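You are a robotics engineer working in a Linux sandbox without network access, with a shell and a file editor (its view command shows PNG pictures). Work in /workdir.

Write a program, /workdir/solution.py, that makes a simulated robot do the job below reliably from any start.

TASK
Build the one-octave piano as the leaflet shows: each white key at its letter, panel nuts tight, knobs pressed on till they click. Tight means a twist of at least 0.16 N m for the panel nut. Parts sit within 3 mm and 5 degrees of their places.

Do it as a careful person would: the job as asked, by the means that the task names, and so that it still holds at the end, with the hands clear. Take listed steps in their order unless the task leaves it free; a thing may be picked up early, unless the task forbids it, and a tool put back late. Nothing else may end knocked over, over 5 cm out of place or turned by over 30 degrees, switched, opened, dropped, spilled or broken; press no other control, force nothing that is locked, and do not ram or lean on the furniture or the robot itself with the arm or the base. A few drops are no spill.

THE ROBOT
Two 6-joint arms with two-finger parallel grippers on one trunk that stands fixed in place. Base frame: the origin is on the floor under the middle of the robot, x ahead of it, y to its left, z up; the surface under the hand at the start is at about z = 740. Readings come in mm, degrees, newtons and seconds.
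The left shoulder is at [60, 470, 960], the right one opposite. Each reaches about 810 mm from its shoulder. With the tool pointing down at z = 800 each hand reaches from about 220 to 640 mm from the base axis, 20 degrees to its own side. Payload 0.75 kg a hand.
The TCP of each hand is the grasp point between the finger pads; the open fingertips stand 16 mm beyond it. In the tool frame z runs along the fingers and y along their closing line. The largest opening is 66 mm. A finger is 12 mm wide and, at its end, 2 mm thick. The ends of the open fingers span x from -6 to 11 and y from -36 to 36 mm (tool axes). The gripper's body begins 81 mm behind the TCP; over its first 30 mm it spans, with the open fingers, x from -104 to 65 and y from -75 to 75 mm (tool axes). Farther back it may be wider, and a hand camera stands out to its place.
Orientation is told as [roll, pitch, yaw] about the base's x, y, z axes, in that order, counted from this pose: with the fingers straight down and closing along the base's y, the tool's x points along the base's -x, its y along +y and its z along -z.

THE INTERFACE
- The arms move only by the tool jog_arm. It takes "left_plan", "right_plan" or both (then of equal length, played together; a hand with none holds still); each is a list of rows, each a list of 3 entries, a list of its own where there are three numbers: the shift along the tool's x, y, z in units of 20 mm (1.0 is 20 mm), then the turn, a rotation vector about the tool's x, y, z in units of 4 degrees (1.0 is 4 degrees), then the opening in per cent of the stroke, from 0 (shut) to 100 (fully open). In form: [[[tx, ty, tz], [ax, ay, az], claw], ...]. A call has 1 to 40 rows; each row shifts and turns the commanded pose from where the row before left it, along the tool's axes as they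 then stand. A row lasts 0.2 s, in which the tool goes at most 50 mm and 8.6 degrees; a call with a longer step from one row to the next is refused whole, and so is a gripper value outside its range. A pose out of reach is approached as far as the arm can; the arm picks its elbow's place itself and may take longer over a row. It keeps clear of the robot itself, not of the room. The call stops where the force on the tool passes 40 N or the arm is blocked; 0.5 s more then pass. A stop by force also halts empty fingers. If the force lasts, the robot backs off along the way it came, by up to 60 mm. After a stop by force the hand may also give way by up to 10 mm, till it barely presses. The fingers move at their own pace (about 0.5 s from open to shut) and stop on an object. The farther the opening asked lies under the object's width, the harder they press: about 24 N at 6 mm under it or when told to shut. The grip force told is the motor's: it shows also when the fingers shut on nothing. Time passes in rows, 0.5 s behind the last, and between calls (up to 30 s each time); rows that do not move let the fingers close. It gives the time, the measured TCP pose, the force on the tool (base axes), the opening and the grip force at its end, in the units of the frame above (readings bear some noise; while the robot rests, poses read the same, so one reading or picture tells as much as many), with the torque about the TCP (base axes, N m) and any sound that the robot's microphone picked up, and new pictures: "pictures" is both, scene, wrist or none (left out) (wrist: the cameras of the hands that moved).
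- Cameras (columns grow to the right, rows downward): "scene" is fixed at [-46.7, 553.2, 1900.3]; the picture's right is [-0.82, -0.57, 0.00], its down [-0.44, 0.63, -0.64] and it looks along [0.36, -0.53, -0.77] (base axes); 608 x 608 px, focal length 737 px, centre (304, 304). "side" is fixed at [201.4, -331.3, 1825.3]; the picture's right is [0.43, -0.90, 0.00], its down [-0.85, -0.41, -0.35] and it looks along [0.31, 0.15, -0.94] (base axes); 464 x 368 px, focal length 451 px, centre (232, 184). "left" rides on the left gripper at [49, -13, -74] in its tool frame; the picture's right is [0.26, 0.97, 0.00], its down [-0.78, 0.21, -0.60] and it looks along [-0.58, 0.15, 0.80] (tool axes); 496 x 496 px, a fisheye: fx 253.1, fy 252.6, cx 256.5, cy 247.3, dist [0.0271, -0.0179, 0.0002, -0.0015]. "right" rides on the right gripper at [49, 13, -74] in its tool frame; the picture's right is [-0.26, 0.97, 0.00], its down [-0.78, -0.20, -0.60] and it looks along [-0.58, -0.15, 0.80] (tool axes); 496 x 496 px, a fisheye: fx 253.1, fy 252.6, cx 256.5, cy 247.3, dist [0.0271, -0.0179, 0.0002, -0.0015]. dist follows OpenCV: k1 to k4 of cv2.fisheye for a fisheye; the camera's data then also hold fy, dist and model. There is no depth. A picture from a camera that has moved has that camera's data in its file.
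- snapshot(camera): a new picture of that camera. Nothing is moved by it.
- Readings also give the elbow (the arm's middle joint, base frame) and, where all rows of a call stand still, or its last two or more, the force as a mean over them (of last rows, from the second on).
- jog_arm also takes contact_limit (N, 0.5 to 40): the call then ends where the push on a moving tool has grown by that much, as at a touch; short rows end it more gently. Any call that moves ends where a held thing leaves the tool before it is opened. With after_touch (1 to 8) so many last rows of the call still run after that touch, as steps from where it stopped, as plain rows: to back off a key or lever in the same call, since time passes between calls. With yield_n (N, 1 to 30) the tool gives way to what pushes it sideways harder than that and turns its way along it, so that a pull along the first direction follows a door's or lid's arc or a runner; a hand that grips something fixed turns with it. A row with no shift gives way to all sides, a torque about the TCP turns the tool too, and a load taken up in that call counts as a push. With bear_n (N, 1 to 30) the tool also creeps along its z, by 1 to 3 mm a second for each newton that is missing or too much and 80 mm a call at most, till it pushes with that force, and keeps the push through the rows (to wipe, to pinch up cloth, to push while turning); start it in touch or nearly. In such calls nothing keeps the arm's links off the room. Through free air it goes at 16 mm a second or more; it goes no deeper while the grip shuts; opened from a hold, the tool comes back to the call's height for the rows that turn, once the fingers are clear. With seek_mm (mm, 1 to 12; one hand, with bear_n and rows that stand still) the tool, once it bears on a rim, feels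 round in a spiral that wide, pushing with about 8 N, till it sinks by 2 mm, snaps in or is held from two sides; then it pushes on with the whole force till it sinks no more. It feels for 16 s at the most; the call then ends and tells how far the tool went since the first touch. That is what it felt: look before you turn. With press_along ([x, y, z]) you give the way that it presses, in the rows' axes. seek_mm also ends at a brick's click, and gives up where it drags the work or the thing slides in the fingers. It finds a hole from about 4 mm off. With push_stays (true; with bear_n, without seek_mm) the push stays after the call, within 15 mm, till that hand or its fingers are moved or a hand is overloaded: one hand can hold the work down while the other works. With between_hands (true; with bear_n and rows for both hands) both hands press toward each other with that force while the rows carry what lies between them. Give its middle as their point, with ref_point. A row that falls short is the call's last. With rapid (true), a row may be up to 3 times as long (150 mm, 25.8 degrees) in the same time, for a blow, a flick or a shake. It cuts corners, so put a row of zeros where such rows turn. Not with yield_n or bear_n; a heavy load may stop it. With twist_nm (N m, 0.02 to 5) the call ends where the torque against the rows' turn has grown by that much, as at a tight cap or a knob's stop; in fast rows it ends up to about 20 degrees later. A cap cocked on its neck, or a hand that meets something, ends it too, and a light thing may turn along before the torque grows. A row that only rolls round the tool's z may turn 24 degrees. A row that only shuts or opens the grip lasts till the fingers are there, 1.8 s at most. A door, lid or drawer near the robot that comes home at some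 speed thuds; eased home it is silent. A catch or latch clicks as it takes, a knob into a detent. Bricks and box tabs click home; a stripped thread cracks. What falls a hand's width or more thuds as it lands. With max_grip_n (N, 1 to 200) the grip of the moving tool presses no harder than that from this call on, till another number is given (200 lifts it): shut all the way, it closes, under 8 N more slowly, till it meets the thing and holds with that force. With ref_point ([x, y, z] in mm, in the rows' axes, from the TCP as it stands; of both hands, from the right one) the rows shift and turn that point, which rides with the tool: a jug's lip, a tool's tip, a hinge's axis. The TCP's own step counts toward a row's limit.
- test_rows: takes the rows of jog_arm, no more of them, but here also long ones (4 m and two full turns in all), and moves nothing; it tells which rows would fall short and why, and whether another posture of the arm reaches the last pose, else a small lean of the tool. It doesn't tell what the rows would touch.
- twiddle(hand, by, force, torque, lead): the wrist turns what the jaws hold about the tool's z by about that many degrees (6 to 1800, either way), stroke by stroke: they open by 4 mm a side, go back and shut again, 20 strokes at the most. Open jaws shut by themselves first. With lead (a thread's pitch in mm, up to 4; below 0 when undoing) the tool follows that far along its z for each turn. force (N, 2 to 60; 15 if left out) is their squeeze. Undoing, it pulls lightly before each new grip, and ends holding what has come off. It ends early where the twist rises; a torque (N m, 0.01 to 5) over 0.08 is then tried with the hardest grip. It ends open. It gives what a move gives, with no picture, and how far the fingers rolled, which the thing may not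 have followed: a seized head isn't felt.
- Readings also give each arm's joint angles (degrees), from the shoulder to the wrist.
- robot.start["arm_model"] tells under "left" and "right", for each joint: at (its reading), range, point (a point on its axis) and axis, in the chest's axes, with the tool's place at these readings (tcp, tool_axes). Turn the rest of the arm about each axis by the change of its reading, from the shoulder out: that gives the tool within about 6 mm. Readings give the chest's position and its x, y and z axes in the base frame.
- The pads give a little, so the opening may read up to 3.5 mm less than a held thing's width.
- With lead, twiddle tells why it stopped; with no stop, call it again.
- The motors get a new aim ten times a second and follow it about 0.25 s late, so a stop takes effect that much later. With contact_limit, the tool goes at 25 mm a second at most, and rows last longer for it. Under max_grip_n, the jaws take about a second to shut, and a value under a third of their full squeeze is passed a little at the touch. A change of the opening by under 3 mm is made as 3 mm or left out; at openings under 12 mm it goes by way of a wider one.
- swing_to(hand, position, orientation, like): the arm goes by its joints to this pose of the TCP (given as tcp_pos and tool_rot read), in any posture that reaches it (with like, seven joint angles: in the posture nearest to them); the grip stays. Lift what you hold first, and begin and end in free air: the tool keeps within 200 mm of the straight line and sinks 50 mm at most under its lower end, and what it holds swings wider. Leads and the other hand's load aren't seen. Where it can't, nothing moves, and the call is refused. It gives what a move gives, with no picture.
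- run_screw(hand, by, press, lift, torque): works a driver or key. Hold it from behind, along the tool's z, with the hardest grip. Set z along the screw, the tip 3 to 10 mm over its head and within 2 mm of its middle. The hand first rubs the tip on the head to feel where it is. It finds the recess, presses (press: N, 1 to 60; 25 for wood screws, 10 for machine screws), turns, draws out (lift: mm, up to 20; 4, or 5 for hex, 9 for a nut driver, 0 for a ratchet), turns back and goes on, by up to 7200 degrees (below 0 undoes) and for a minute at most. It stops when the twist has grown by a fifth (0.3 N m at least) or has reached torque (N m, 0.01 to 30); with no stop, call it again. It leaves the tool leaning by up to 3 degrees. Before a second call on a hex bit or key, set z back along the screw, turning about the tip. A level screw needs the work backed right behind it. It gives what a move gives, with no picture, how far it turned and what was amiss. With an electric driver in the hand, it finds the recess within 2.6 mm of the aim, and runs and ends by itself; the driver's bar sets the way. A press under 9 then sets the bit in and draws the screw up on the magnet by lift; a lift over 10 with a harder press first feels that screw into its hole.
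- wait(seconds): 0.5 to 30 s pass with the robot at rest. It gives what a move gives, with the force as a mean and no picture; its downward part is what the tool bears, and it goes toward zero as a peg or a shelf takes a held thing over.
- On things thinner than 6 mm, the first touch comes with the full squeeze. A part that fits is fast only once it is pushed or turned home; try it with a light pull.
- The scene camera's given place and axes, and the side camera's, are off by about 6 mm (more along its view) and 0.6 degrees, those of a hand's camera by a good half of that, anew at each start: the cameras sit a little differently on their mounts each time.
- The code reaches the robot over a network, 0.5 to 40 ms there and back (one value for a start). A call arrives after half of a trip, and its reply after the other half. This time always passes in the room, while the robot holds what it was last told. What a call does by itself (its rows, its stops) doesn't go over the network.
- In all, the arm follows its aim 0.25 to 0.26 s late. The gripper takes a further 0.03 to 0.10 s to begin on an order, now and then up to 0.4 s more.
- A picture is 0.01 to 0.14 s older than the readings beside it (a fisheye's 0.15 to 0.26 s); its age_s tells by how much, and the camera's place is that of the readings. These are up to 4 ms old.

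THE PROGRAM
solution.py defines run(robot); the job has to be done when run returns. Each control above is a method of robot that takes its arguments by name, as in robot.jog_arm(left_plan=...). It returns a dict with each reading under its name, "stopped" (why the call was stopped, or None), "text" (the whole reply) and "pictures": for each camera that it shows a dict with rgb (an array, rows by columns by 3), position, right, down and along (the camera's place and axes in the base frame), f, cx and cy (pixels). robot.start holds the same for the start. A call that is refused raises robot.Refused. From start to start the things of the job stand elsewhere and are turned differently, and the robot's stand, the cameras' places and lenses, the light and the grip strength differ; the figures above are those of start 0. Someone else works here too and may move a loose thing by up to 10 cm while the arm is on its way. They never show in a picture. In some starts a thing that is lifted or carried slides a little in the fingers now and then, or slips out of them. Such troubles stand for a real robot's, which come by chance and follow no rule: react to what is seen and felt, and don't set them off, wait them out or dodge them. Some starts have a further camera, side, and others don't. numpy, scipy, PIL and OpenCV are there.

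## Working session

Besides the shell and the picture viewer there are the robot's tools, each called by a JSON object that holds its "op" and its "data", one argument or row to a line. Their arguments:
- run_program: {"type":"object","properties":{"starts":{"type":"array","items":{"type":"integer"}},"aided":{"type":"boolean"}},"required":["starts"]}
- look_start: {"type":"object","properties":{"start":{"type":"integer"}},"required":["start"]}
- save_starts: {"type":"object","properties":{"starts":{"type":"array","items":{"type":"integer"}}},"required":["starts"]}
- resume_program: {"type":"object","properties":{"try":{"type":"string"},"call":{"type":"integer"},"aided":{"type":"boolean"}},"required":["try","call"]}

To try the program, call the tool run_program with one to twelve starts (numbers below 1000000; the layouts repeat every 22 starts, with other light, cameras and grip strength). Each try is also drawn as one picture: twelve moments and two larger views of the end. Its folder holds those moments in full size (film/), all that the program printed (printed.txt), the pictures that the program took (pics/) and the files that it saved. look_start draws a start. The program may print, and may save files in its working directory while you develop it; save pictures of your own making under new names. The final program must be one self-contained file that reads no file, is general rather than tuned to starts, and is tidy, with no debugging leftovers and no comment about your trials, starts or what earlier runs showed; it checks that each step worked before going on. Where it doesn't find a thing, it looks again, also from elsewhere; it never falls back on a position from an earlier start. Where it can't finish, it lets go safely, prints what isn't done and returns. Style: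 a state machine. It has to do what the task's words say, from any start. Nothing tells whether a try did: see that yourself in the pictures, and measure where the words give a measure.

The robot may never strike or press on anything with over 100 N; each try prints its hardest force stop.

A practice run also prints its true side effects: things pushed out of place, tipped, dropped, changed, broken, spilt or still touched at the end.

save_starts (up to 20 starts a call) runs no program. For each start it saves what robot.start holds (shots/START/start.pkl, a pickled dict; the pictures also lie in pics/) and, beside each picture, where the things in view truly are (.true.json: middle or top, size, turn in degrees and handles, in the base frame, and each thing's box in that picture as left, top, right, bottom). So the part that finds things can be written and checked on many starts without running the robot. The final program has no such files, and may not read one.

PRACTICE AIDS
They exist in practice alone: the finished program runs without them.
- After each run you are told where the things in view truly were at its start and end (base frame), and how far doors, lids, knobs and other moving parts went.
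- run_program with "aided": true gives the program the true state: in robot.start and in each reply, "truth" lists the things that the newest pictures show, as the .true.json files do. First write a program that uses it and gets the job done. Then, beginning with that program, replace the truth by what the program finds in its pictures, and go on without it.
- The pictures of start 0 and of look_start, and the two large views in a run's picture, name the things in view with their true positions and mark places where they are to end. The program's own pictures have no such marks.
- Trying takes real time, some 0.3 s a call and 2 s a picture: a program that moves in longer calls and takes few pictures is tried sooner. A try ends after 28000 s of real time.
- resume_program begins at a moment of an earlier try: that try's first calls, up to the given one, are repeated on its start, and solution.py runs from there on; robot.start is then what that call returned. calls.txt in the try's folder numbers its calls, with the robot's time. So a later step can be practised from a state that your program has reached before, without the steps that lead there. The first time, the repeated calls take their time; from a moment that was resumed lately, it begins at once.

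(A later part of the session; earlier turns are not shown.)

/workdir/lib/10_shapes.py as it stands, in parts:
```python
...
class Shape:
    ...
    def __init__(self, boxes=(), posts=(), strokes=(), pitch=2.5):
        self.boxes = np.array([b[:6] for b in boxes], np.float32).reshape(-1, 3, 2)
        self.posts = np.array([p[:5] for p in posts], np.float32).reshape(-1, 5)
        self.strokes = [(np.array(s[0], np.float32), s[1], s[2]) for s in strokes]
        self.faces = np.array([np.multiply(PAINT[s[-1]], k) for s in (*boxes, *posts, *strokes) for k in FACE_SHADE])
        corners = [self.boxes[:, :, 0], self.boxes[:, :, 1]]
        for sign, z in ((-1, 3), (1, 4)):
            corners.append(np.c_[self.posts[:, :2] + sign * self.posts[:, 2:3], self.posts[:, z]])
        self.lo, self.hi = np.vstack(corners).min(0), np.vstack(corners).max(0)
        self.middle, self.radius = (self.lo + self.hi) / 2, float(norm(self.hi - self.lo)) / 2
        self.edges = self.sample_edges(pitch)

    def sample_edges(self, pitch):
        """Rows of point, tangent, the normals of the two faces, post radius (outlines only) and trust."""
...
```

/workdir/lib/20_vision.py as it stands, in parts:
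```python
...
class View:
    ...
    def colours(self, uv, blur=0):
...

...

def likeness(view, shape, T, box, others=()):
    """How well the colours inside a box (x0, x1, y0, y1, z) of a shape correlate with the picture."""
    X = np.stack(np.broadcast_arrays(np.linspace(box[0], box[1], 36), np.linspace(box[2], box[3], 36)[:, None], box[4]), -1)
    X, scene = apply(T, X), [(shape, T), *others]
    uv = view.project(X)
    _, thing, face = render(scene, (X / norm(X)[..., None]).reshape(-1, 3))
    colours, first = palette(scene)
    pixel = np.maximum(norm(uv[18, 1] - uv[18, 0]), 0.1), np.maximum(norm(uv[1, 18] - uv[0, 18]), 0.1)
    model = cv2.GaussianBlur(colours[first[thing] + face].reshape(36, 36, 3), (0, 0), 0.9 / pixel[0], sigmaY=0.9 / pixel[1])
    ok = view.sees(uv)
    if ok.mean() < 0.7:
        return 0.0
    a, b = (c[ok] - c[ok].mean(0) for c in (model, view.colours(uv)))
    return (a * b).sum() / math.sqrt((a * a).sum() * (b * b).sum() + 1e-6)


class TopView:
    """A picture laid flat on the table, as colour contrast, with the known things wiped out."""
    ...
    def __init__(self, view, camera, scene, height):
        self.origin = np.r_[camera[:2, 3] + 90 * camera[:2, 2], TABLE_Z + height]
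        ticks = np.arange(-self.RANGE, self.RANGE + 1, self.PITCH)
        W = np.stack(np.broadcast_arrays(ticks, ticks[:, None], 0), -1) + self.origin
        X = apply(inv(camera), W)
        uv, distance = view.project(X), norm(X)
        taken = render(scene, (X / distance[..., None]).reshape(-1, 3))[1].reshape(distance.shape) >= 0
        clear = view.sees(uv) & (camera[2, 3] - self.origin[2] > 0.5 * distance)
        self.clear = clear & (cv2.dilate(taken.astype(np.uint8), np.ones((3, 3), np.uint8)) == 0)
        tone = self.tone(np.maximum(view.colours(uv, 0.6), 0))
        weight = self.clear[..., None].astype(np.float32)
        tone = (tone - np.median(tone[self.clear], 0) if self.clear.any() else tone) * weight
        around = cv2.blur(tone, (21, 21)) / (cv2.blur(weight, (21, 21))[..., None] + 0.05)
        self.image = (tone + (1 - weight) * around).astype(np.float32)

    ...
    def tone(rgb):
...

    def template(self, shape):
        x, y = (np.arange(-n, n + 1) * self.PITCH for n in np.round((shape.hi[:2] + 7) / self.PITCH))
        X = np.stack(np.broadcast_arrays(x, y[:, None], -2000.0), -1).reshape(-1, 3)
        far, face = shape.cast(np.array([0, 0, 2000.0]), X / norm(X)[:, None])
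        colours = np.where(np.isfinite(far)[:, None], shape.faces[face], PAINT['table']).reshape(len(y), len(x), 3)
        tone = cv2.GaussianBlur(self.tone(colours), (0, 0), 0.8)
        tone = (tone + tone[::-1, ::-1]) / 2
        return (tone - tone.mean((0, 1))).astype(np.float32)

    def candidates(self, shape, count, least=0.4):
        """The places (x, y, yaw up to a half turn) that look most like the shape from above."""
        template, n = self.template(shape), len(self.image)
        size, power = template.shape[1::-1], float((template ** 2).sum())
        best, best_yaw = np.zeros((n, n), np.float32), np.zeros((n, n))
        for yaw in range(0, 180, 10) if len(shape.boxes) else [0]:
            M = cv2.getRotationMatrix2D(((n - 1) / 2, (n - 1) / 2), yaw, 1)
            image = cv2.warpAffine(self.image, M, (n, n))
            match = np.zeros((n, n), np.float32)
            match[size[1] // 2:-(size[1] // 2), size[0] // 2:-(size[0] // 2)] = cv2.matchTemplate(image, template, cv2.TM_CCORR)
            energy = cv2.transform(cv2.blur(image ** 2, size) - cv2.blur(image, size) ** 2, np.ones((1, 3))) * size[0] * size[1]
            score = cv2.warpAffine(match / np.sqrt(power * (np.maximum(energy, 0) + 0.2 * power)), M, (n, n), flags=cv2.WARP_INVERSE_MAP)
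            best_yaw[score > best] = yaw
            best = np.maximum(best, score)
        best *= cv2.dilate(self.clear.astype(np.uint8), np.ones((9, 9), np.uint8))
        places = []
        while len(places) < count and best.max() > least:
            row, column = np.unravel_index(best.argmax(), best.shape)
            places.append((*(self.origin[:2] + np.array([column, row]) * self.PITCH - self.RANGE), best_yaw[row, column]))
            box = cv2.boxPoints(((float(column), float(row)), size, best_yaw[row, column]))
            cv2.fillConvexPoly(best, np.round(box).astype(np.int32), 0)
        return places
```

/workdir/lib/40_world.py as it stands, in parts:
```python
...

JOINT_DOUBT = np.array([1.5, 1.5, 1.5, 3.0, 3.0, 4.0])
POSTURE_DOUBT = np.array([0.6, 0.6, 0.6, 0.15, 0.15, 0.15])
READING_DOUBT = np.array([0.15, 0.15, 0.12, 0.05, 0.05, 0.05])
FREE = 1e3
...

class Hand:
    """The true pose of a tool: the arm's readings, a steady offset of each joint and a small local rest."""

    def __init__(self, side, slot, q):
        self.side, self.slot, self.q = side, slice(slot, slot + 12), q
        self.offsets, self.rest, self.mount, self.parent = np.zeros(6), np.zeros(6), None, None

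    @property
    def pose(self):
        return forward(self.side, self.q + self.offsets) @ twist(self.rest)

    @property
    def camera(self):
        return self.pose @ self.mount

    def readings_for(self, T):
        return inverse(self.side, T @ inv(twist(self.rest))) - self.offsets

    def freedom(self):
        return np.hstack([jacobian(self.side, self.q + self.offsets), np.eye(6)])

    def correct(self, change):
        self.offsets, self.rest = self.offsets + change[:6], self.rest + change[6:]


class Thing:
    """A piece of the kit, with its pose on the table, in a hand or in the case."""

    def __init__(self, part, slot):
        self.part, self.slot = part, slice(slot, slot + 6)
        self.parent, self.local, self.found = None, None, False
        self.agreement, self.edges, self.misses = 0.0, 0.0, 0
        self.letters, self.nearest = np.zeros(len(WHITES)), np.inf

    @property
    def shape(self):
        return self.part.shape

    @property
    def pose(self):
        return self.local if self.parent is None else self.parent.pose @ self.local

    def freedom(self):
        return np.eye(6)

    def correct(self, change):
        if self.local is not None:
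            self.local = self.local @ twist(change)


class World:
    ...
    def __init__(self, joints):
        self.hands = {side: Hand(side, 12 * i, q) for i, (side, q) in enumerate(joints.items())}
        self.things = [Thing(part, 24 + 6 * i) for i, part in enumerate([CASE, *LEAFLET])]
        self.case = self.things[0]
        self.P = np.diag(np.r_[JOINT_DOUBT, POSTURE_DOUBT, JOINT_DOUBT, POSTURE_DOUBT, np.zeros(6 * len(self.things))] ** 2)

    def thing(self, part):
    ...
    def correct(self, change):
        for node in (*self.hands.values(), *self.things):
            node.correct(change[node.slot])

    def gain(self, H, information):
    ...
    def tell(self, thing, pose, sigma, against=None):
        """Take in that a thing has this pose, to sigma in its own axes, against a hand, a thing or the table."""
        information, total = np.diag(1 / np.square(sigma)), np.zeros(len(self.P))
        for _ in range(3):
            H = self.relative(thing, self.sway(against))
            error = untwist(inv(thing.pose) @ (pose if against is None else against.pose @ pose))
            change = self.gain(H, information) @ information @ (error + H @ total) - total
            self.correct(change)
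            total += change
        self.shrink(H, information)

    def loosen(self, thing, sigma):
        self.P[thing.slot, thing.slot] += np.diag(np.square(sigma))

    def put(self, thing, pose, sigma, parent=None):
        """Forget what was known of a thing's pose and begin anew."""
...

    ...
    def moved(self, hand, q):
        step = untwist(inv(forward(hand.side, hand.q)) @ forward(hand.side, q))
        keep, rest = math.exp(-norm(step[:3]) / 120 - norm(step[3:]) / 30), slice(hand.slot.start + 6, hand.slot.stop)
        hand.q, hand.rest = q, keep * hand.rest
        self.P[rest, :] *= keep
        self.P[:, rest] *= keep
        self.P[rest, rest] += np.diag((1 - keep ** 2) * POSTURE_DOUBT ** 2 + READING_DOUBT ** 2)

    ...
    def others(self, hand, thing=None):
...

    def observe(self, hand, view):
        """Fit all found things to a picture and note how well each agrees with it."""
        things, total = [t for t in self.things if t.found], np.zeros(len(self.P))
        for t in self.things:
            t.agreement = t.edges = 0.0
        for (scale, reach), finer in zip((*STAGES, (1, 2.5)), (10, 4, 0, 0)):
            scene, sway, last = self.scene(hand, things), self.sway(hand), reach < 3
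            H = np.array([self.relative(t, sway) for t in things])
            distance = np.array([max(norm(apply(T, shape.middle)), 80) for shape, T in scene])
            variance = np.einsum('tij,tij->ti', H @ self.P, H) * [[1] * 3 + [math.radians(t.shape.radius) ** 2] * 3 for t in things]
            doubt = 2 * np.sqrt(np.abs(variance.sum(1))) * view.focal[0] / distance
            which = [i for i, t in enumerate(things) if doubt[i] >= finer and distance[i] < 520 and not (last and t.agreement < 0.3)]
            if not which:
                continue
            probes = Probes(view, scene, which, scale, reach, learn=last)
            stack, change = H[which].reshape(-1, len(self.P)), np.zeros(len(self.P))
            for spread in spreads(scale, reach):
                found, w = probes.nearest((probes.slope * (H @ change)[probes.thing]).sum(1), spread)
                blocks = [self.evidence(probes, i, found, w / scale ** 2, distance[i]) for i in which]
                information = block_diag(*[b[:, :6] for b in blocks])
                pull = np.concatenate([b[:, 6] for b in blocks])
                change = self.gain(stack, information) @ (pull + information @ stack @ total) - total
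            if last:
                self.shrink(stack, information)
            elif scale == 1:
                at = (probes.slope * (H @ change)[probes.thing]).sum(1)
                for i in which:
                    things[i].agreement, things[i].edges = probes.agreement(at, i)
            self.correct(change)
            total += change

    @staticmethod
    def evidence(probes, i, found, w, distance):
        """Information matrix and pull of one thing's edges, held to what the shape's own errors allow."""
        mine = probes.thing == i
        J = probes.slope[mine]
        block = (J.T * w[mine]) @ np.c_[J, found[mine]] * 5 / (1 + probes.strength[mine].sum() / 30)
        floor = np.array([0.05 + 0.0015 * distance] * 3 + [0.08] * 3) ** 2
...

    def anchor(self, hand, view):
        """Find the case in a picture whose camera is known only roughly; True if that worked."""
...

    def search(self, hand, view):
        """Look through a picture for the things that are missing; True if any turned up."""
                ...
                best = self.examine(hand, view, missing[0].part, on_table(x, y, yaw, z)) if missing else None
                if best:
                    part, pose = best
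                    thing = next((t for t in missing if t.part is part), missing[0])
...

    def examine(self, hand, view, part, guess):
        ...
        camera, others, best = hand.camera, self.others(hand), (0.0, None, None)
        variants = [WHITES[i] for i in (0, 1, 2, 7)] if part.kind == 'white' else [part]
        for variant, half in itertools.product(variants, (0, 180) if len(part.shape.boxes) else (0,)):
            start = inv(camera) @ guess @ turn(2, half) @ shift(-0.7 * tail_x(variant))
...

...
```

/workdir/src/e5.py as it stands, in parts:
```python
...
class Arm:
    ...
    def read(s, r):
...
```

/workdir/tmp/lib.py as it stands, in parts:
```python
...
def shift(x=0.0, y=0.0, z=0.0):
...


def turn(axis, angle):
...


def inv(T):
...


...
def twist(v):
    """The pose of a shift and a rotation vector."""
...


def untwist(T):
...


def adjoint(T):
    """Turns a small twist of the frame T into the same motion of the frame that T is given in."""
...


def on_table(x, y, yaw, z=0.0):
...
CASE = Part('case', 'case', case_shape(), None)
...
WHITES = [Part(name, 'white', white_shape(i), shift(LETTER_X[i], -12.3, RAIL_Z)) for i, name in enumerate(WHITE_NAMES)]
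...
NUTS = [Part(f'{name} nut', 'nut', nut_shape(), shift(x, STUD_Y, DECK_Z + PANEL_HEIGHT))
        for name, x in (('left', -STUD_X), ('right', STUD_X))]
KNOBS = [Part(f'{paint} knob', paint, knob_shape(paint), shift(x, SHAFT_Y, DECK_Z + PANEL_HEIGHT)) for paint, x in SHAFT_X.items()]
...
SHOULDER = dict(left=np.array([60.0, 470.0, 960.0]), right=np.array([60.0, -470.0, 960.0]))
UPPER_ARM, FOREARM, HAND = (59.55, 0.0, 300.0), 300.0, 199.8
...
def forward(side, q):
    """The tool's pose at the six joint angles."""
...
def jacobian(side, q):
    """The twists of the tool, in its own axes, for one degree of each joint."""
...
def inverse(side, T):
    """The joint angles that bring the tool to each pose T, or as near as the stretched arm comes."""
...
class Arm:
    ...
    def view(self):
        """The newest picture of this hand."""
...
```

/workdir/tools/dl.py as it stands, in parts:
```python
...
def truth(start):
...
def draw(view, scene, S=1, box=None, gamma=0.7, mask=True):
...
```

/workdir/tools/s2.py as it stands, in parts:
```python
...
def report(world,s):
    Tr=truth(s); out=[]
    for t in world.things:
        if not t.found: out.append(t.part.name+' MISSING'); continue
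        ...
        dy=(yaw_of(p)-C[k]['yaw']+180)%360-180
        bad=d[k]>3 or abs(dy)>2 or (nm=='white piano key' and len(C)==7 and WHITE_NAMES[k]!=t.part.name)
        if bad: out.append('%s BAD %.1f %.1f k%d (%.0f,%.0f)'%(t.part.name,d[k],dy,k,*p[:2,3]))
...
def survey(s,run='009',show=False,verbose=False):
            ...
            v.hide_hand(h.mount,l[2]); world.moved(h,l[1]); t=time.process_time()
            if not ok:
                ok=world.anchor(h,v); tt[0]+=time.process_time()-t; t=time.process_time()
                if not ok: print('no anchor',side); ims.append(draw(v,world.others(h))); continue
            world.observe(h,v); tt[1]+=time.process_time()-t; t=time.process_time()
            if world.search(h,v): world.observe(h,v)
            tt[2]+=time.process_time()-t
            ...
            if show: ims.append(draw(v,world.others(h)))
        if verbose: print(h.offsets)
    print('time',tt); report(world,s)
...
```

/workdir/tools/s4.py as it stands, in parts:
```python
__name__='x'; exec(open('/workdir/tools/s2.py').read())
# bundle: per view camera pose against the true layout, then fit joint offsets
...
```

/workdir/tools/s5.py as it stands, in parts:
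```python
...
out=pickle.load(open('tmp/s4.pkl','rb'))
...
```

```bash
cd /workdir; cat > tools/s6.py <<'E'
exec(open('/workdir/tools/s5.py').read().split('for use in')[0])
data=pickle.load(open('tmp/k5.pkl','rb'))
def fk2(side,q,x,use):
    qq=q+x[:6]; L=x[26:30]*('link' in use)
    T=shift(*SHOULDER[side])@turn(2,qq[0])@shift(L[3],x[30]*('link' in use),0)@turn(1,qq[1])@shift(59.55,0,300+L[0])@turn(1,qq[2])@shift(z=300+L[1])@turn(2,qq[3])@turn(1,qq[4])@turn(2,qq[5])@shift(z=HAND+L[2])
    if 'base' in use: T=shift(*x[14:17])@T
    if 'tilt' in use: T=shift(*SHOULDER[side])@twist([0,0,0,*(x[17:20]*.2)])@shift(*-SHOULDER[side])@T
    if 'tool' in use: T=T@twist(x[20:26]*[1,1,1,.2,.2,.2])
    if 'toolr' in use: T=T@twist(x[20:26]*[0,0,0,.1,.1,.1])
    return T
for s in (2,4):
    Tc,mount,R_=data[s]
    D=[(q,Tc@inv(T)@inv(shift(z=-.6)@mount)) for tag,q0,q1,push,q,T,sc in R_ if tag=='look' and sc>.6]; n=len(D); D+=out[s,'right']
    for use in ((),('tool',),('base',),('link','toolr'),('base','toolr'),('base','tilt','toolr'),('base','tool'),('base','tool','link','tilt')):
        def f(x):
            C=Tc@twist([x[6],x[7],0,0,0,x[8]])@inv(Tc)
            return np.array([untwist(inv(fk2('right',q,x,use))@(C if i<n else np.eye(4))@T) for i,(q,T) in enumerate(D)])
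        x=least_squares(lambda x:np.r_[(f(x)/[.7,.7,.7,.15,.15,.15]).ravel(),x[:6]/3,x[6:9]/.3,x[9:]/4],np.zeros(31)).x; r=f(x)
        print(s,use,np.sqrt((r[:n]**2).mean(0)),np.sqrt((r[n:]**2).mean(0)),'\n     off',x[:6],'case',x[6:9],*[x[a] for k,a in (('base',slice(14,17)),('tilt',slice(17,20)),('tool',slice(20,26)),('toolr',slice(23,26)),('link',slice(26,31))) if k in use])
E
python tools/s6.py
```

```text
2 () [0.6  0.55 0.86 0.18 0.2  0.08] [1.   1.06 1.5  0.36 0.34 0.16] 
     off [ 0.51  0.13 -0.66 -1.53  1.18 -1.93] case [ 0.02 -0.8  -0.58]
2 ('tool',) [0.54 0.49 0.79 0.18 0.17 0.09] [0.9  0.9  1.59 0.35 0.32 0.16] 
     off [ 0.49  0.18 -0.54 -1.5   1.05 -1.8 ] case [ 0.1  -0.94 -0.62] [-0.5   0.29 -1.09  0.21 -0.55 -0.64]
2 ('base',) [0.5  0.42 0.75 0.18 0.19 0.09] [0.94 0.36 1.35 0.36 0.36 0.16] 
     off [ 0.61 -0.06  0.05 -1.54  0.69 -1.85] case [-0.25 -0.1  -0.55] [2.62 0.38 1.85]
2 ('link', 'toolr') [0.58 0.4  0.78 0.18 0.16 0.09] [0.86 1.12 1.25 0.35 0.33 0.16] 
     off [ 0.5  -0.19  0.14 -1.5   0.78 -1.89] case [-0.2  -0.37 -0.59] [ 0.38 -1.3  -0.34] [-0.72 -2.1  -1.14  5.2  -0.07]
2 ('base', 'toolr') [0.5  0.45 0.76 0.18 0.16 0.09] [0.92 0.34 1.36 0.35 0.33 0.16] 
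     off [ 0.61 -0.05  0.04 -1.51  0.75 -1.82] case [-0.23 -0.12 -0.56] [2.81 0.33 1.9 ] [ 0.41 -1.3  -0.32]
2 ('base', 'tilt', 'toolr') [0.47 0.38 0.63 0.13 0.15 0.07] [1.06 0.46 1.43 0.2  0.33 0.16] 
     off [ 0.58 -0.76  0.09 -1.72  0.79 -1.73] case [-0.43 -0.13 -0.57] [2.98 0.75 1.71] [-0.7   3.47  0.21] [ 0.45 -1.9  -0.31]
2 ('base', 'tool') [0.49 0.44 0.75 0.18 0.16 0.09] [0.91 0.32 1.36 0.35 0.32 0.16] 
     off [ 0.62 -0.05  0.01 -1.51  0.79 -1.72] case [-0.18 -0.18 -0.56] [2.75 0.09 1.46] [-0.09  0.23 -0.27  0.21 -0.66 -0.61]
2 ('base', 'tool', 'link', 'tilt') [0.44 0.36 0.63 0.13 0.15 0.07] [0.85 0.42 1.29 0.2  0.33 0.16] 
     off [ 0.5  -0.91  0.34 -1.74  0.64 -1.7 ] case [-0.18 -0.36 -0.59] [3.18 0.45 1.72] [-0.74  3.73  0.18] [-0.06  0.2  -0.34  0.21 -0.97 -0.61] [-1.26 -2.13 -0.34  3.03  0.98]
4 () [0.88 0.91 0.8  0.22 0.23 0.06] [1.62 3.01 2.05 0.38 0.36 0.15] 
     off [ 0.85  0.65 -1.48 -2.93  2.76 -2.29] case [ 0.36 -2.12 -0.56]
4 ('tool',) [0.86 0.93 0.76 0.21 0.21 0.07] [1.15 2.66 2.04 0.36 0.34 0.17] 
     off [ 0.82  0.63 -1.28 -2.88  2.62 -2.15] case [ 0.41 -2.19 -0.61] [-0.92  0.53 -0.84  0.46 -0.42 -0.76]
4 ('base',) [0.45 0.4  0.7  0.19 0.19 0.06] [0.39 1.17 1.3  0.38 0.42 0.14] 
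     off [ 0.94 -0.06 -0.11 -2.94  2.19 -2.21] case [-0.74 -0.15 -0.51] [5.78 2.21 0.56]
4 ('link', 'toolr') [0.65 0.65 0.69 0.19 0.2  0.07] [1.14 2.89 1.38 0.38 0.37 0.17] 
     off [ 0.64  0.02 -0.26 -2.89  2.3  -2.42] case [-0.41 -0.76 -0.59] [ 0.74 -1.25 -0.43] [-0.25 -0.28 -0.59  5.55  1.63]
4 ('base', 'toolr') [0.45 0.4  0.7  0.18 0.18 0.06] [0.35 1.13 1.31 0.37 0.37 0.14] 
     off [ 0.94 -0.05 -0.12 -2.89  2.25 -2.18] case [-0.71 -0.16 -0.52] [5.98 2.13 0.63] [ 0.82 -1.37 -0.39]
4 ('base', 'tilt', 'toolr') [0.47 0.42 0.7  0.14 0.17 0.07] [0.41 1.16 1.01 0.17 0.38 0.13] 
     off [ 0.87 -0.97 -0.07 -2.92  2.33 -2.18] case [-0.77 -0.12 -0.52] [6.36 2.45 0.11] [-2.    3.69  0.31] [ 0.56 -1.97 -0.39]
4 ('base', 'tool') [0.44 0.41 0.7  0.18 0.18 0.07] [0.34 1.12 1.3  0.37 0.37 0.14] 
     off [ 0.95 -0.05 -0.14 -2.89  2.27 -2.06] case [-0.64 -0.19 -0.52] [6.04 1.88 0.38] [ 0.01  0.23 -0.15  0.41 -0.69 -0.73]
4 ('base', 'tool', 'link', 'tilt') [0.38 0.37 0.7  0.14 0.17 0.06] [0.35 0.88 0.97 0.18 0.38 0.14] 
     off [ 0.83 -0.98 -0.1  -2.95  2.32 -2.11] case [-0.4  -0.35 -0.52] [7.75 2.59 0.03] [-2.01  3.96  0.29] [ 0.03  0.22 -0.28  0.27 -0.97 -0.75] [-0.87 -1.15 -0.28 -0.17  0.81]
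```

```bash
cd /workdir; python - <<'E'
p='/workdir/lib/40_world.py'; s=open(p).read()
def rep(a,b,new):
    global s
    i=s.index(a); j=s.index(b,i); s=s[:i]+new+s[j:]
rep("JOINT_DOUBT =","READING_DOUBT","""JOINT_DOUBT = np.array([1.0, 0.7, 0.7, 2.5, 2.5, 3.0])
STAND_DOUBT = np.array([4.5, 4.5, 3.0, 0.35, 0.35, 0.0])
POSTURE_DOUBT = np.array([0.7, 0.7, 0.9, 0.22, 0.22, 0.12])
""")
rep("class Hand:","class Thing:",'''class Hand:
    """The true pose of a tool: the readings with steady errors of stand and joints, and a rest that changes with posture."""

    def __init__(self, side, slot, q):
        self.side, self.slot, self.q = side, slice(slot, slot + 18), q
        self.errors, self.mount, self.parent = np.zeros((3, 6)), None, None
        self.shoulder = shift(*SHOULDER[side])

    @property
    def stand(self):
        return self.shoulder @ twist(self.errors[0]) @ inv(self.shoulder)

    @property
    def pose(self):
        return self.stand @ forward(self.side, self.q + self.errors[1]) @ twist(self.errors[2])

    @property
    def camera(self):
        return self.pose @ self.mount

    def readings_for(self, T):
        return inverse(self.side, inv(self.stand) @ T @ inv(twist(self.errors[2]))) - self.errors[1]

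    def freedom(self):
        return np.hstack([adjoint(inv(self.pose) @ self.shoulder), jacobian(self.side, self.q + self.errors[1]), np.eye(6)])

    def correct(self, change):
        self.errors = self.errors + change.reshape(3, 6)


''')
s=s.replace("Hand(side, 12 * i, q)","Hand(side, 18 * i, q)").replace("24 + 6 * i","36 + 6 * i")
s=s.replace("""        self.P = np.diag(np.r_[JOINT_DOUBT, POSTURE_DOUBT, JOINT_DOUBT, POSTURE_DOUBT, np.zeros(6 * len(self.things))] ** 2)
""","""        self.nodes = [*self.hands.values(), *self.things]
        self.P = np.diag(np.r_[np.tile(np.r_[STAND_DOUBT, JOINT_DOUBT, POSTURE_DOUBT], 2), np.zeros(6 * len(self.things))] ** 2)
""")
s=s.replace("""        for node in (*self.hands.values(), *self.things):
            node.correct(change[node.slot])
""","""        for node in self.nodes:
            node.correct(change[node.slot])

    def save(self):
        return self.P.copy(), [dict(vars(node)) for node in self.nodes]

    def restore(self, saved):
        self.P = saved[0].copy()
        for node, fields in zip(self.nodes, saved[1]):
            vars(node).update(fields)
""")
s=s.replace("slice(hand.slot.start + 6, hand.slot.stop)","slice(hand.slot.stop - 6, hand.slot.stop)").replace("hand.q, hand.rest = q, keep * hand.rest","hand.q, hand.errors = q, hand.errors * [[1], [1], [keep]]")
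rep("    def observe(self","        for t in self.things:\n            t.agreement",'''    def observe(self, hand, view):
        """Take in a picture, from other guesses too if the camera's place is doubtful; True if the picture fits."""
        before, best, rng = self.save(), (-1.0, None), np.random.default_rng(0)
        guess, (variance, axes) = np.zeros(len(self.P)), np.linalg.eigh(self.P)
        for _ in range(14):
            quality, doubtful = self.refine(hand, view, guess)
            if not doubtful or quality > 0.62:
                return quality > 0.4
            best = max(best, (quality, self.save()), key=lambda b: b[0])
            self.restore(before)
            guess = axes @ (np.sqrt(np.abs(variance)) * rng.normal(size=len(guess)))
        if best[0] > 0.5:
            self.restore(best[1])
        return best[0] > 0.5

    def refine(self, hand, view, guess):
        """Fit all found things to a picture.  Give the share of edges that agree, and whether most began far off."""
        things, total, doubtful = [t for t in self.things if t.found], guess.copy(), None
        self.correct(guess)
''')
s=s.replace("""            if not which:
                continue
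""","""            doubtful = doubt[distance < 520].min(initial=np.inf) > 10 if doubtful is None else doubtful
            if not which:
                continue
""")
s=s.replace("""            self.correct(change)
            total += change

    @staticmethod
    def evidence""","""            self.correct(change)
            total += change
        return sum(t.agreement * t.edges for t in things) / (sum(t.edges for t in things) + 10), doubtful

    @staticmethod
    def evidence""")
rep("    def anchor(self","    def search(self",'''    def find_case(self, hand, view):
        """Find the case in a picture whose camera is known only roughly; True if that worked."""
        before = self.save()
        for (x, y, yaw), half in itertools.product(TopView(view, hand.camera, [], 20).candidates(CASE.shape, 2, 0.3), (0, 180)):
            self.put(self.case, on_table(x, y, yaw + half), (15, 15, 0.05, 0.02, 0.02, 4))
            if self.observe(hand, view) and self.case.agreement > 0.58 and self.case.edges > 150:
                return True
            self.restore(before)
        return False

''')
s=s.replace("""                if best:
                    part, pose = best""","""                if best and best[0].kind == kind:
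                    part, pose = best""")
s=s.replace("""        variants = [WHITES[i] for i in (0, 1, 2, 7)] if part.kind == 'white' else [part]
""","""        variants = [WHITES[i] for i in (0, 1, 2, 7)] if part.kind == 'white' else [NUTS[0], *KNOBS] if part.shape.round else [part]
""").replace("(0, 180) if len(part.shape.boxes) else (0,)","(0,) if part.shape.round else (0, 180)")
open(p,'w').write(s)
p='/workdir/lib/10_shapes.py'; s=open(p).read()
s=s.replace("        self.edges = self.sample_edges(pitch)\n","        self.round, self.edges = not boxes, self.sample_edges(pitch)\n"); open(p,'w').write(s)
p='/workdir/lib/20_vision.py'; s=open(p).read()
s=s.replace("for yaw in range(0, 180, 10) if len(shape.boxes) else [0]:","for yaw in [0] if shape.round else range(0, 180, 10):")
rep("    @staticmethod\n    def tone","    def template","")
s=s.replace("def likeness(","""def tone_of(rgb):
    \"\"\"Colours on a scale where shadows count little and hue much.\"\"\"
    level = np.log(np.maximum(rgb, 0) + 12)
    return 2.2 * level - 1.6 * level.mean(-1, keepdims=True)


def likeness(""").replace("self.tone(np.maximum(view.colours(uv, 0.6), 0))","tone_of(view.colours(uv, 0.6))").replace("self.tone(colours)","tone_of(colours)")
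s=s.replace("for c in (model, view.colours(uv)))","for c in (tone_of(model), tone_of(view.colours(uv, 0.6))))")
open(p,'w').write(s)
p='/workdir/tools/s2.py'; s=open(p).read()
rep("            if not ok:\n","            if world.search","""            ok=world.observe(h,v) if world.case.found else world.find_case(h,v); tt[1]+=time.process_time()-t; t=time.process_time()
            if not ok: print('no fit',side,l[4]); ims.append(draw(v,world.others(h))); continue
""")
s=s.replace("h.offsets","h.errors.ravel()")
s=s.replace("    Tr=truth(s); out=[]\n","    Tr=truth(s); out=[]; c=[c for c in Tr if c['name']=='piano case'][0]; G=np.eye(4)\n").replace("bad=d[k]>3 or abs(dy)>2","bad=d[k]>12 or abs(dy)>2.5")
open(p,'w').write(s)
E
python tools/s2.py 1 2 4 7 12 17 | cut -c1-500
```

```text
time [ 0.    2.85 14.73]
1 key A MISSING; wide key C BAD 24.0 1.0 k0 (538,-13); left nut(357,-504); right nut(293,-478); red knob(364,-615); yellow knob(413,-486); green knob(395,146)
time [ 0.    2.67 17.62]
2 key C MISSING; black key 5 MISSING; left nut(273,-449); right nut(371,-591); red knob(508,-422); yellow knob(463,-437); green knob(457,278)
time [ 0.    2.49 14.14]
4 key F BAD 13.2 -1.5 k3 (535,-323); key G BAD 13.0 -1.7 k4 (386,-381); key C BAD 14.8 -1.5 k0 (535,-367); wide key C MISSING; black key 2 BAD 16.4 -1.3 k2 (560,-457); black key 3 BAD 18.7 -1.4 k4 (513,-552); left nut(339,-468); right nut(274,-506); red knob(427,-556); yellow knob(294,-379); green knob(359,247)
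time [ 0.    2.68 13.32]
7 case BAD 13.0 -1.9 k0 (589,-214); key C BAD 15.1 -1.8 k0 (527,-428); key G BAD 11.7 -2.7 k4 (347,-417); key A BAD 20.0 -1.9 k5 (653,185); key E BAD 13.3 -2.1 k2 (507,100); wide key C BAD 13.5 -2.1 k0 (577,-35); key F MISSING; black key 2 BAD 16.7 -3.1 k2 (519,-486); black key 3 BAD 19.8 -2.2 k4 (485,-579); black key 4 BAD 15.1 -3.1 k0 (593,42); black key 5 BAD 15.6 -2.5 k3 (496,215); left nut(344,-567); right nut(276,-465); red knob(260,-565); yellow knob(318,-466); green knob(365,162)
time [ 0.    1.2  15.32]
12 case BAD 12.8 1.3 k0 (605,-132); key D BAD 15.9 2.0 k1 (383,55); key A BAD 21.8 1.5 k5 (713,260); key E MISSING; wide key C BAD 15.4 1.5 k0 (566,25); black key 3 BAD 17.3 1.5 k1 (472,153); black key 4 BAD 20.7 1.6 k3 (473,229); black key 5 BAD 17.3 0.8 k0 (632,78); top panel MISSING; left nut(470,-444); right nut(397,-546); red knob(335,-536); yellow knob(562,-503); green knob(354,270)
time [ 0.    1.26 15.83]
17 contact board MISSING; key G BAD 17.0 -2.1 k4 (394,-376); key F BAD 16.8 -2.6 k3 (575,-319); key B BAD 14.7 -2.7 k6 (400,-305); key C BAD 18.6 -2.3 k0 (568,-376); key A BAD 14.2 -2.2 k5 (688,265); wide key C MISSING; black key 2 BAD 21.2 -2.2 k2 (579,-430); black key 3 BAD 25.0 -2.0 k4 (511,-550); black key 4 BAD 9.7 -2.8 k0 (636,83); black key 5 BAD 5.3 -3.0 k3 (450,184); left nut(331,-447); right nut(380,-472); red knob(361,-538); yellow knob(486,-429); green knob(465,-220)
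```

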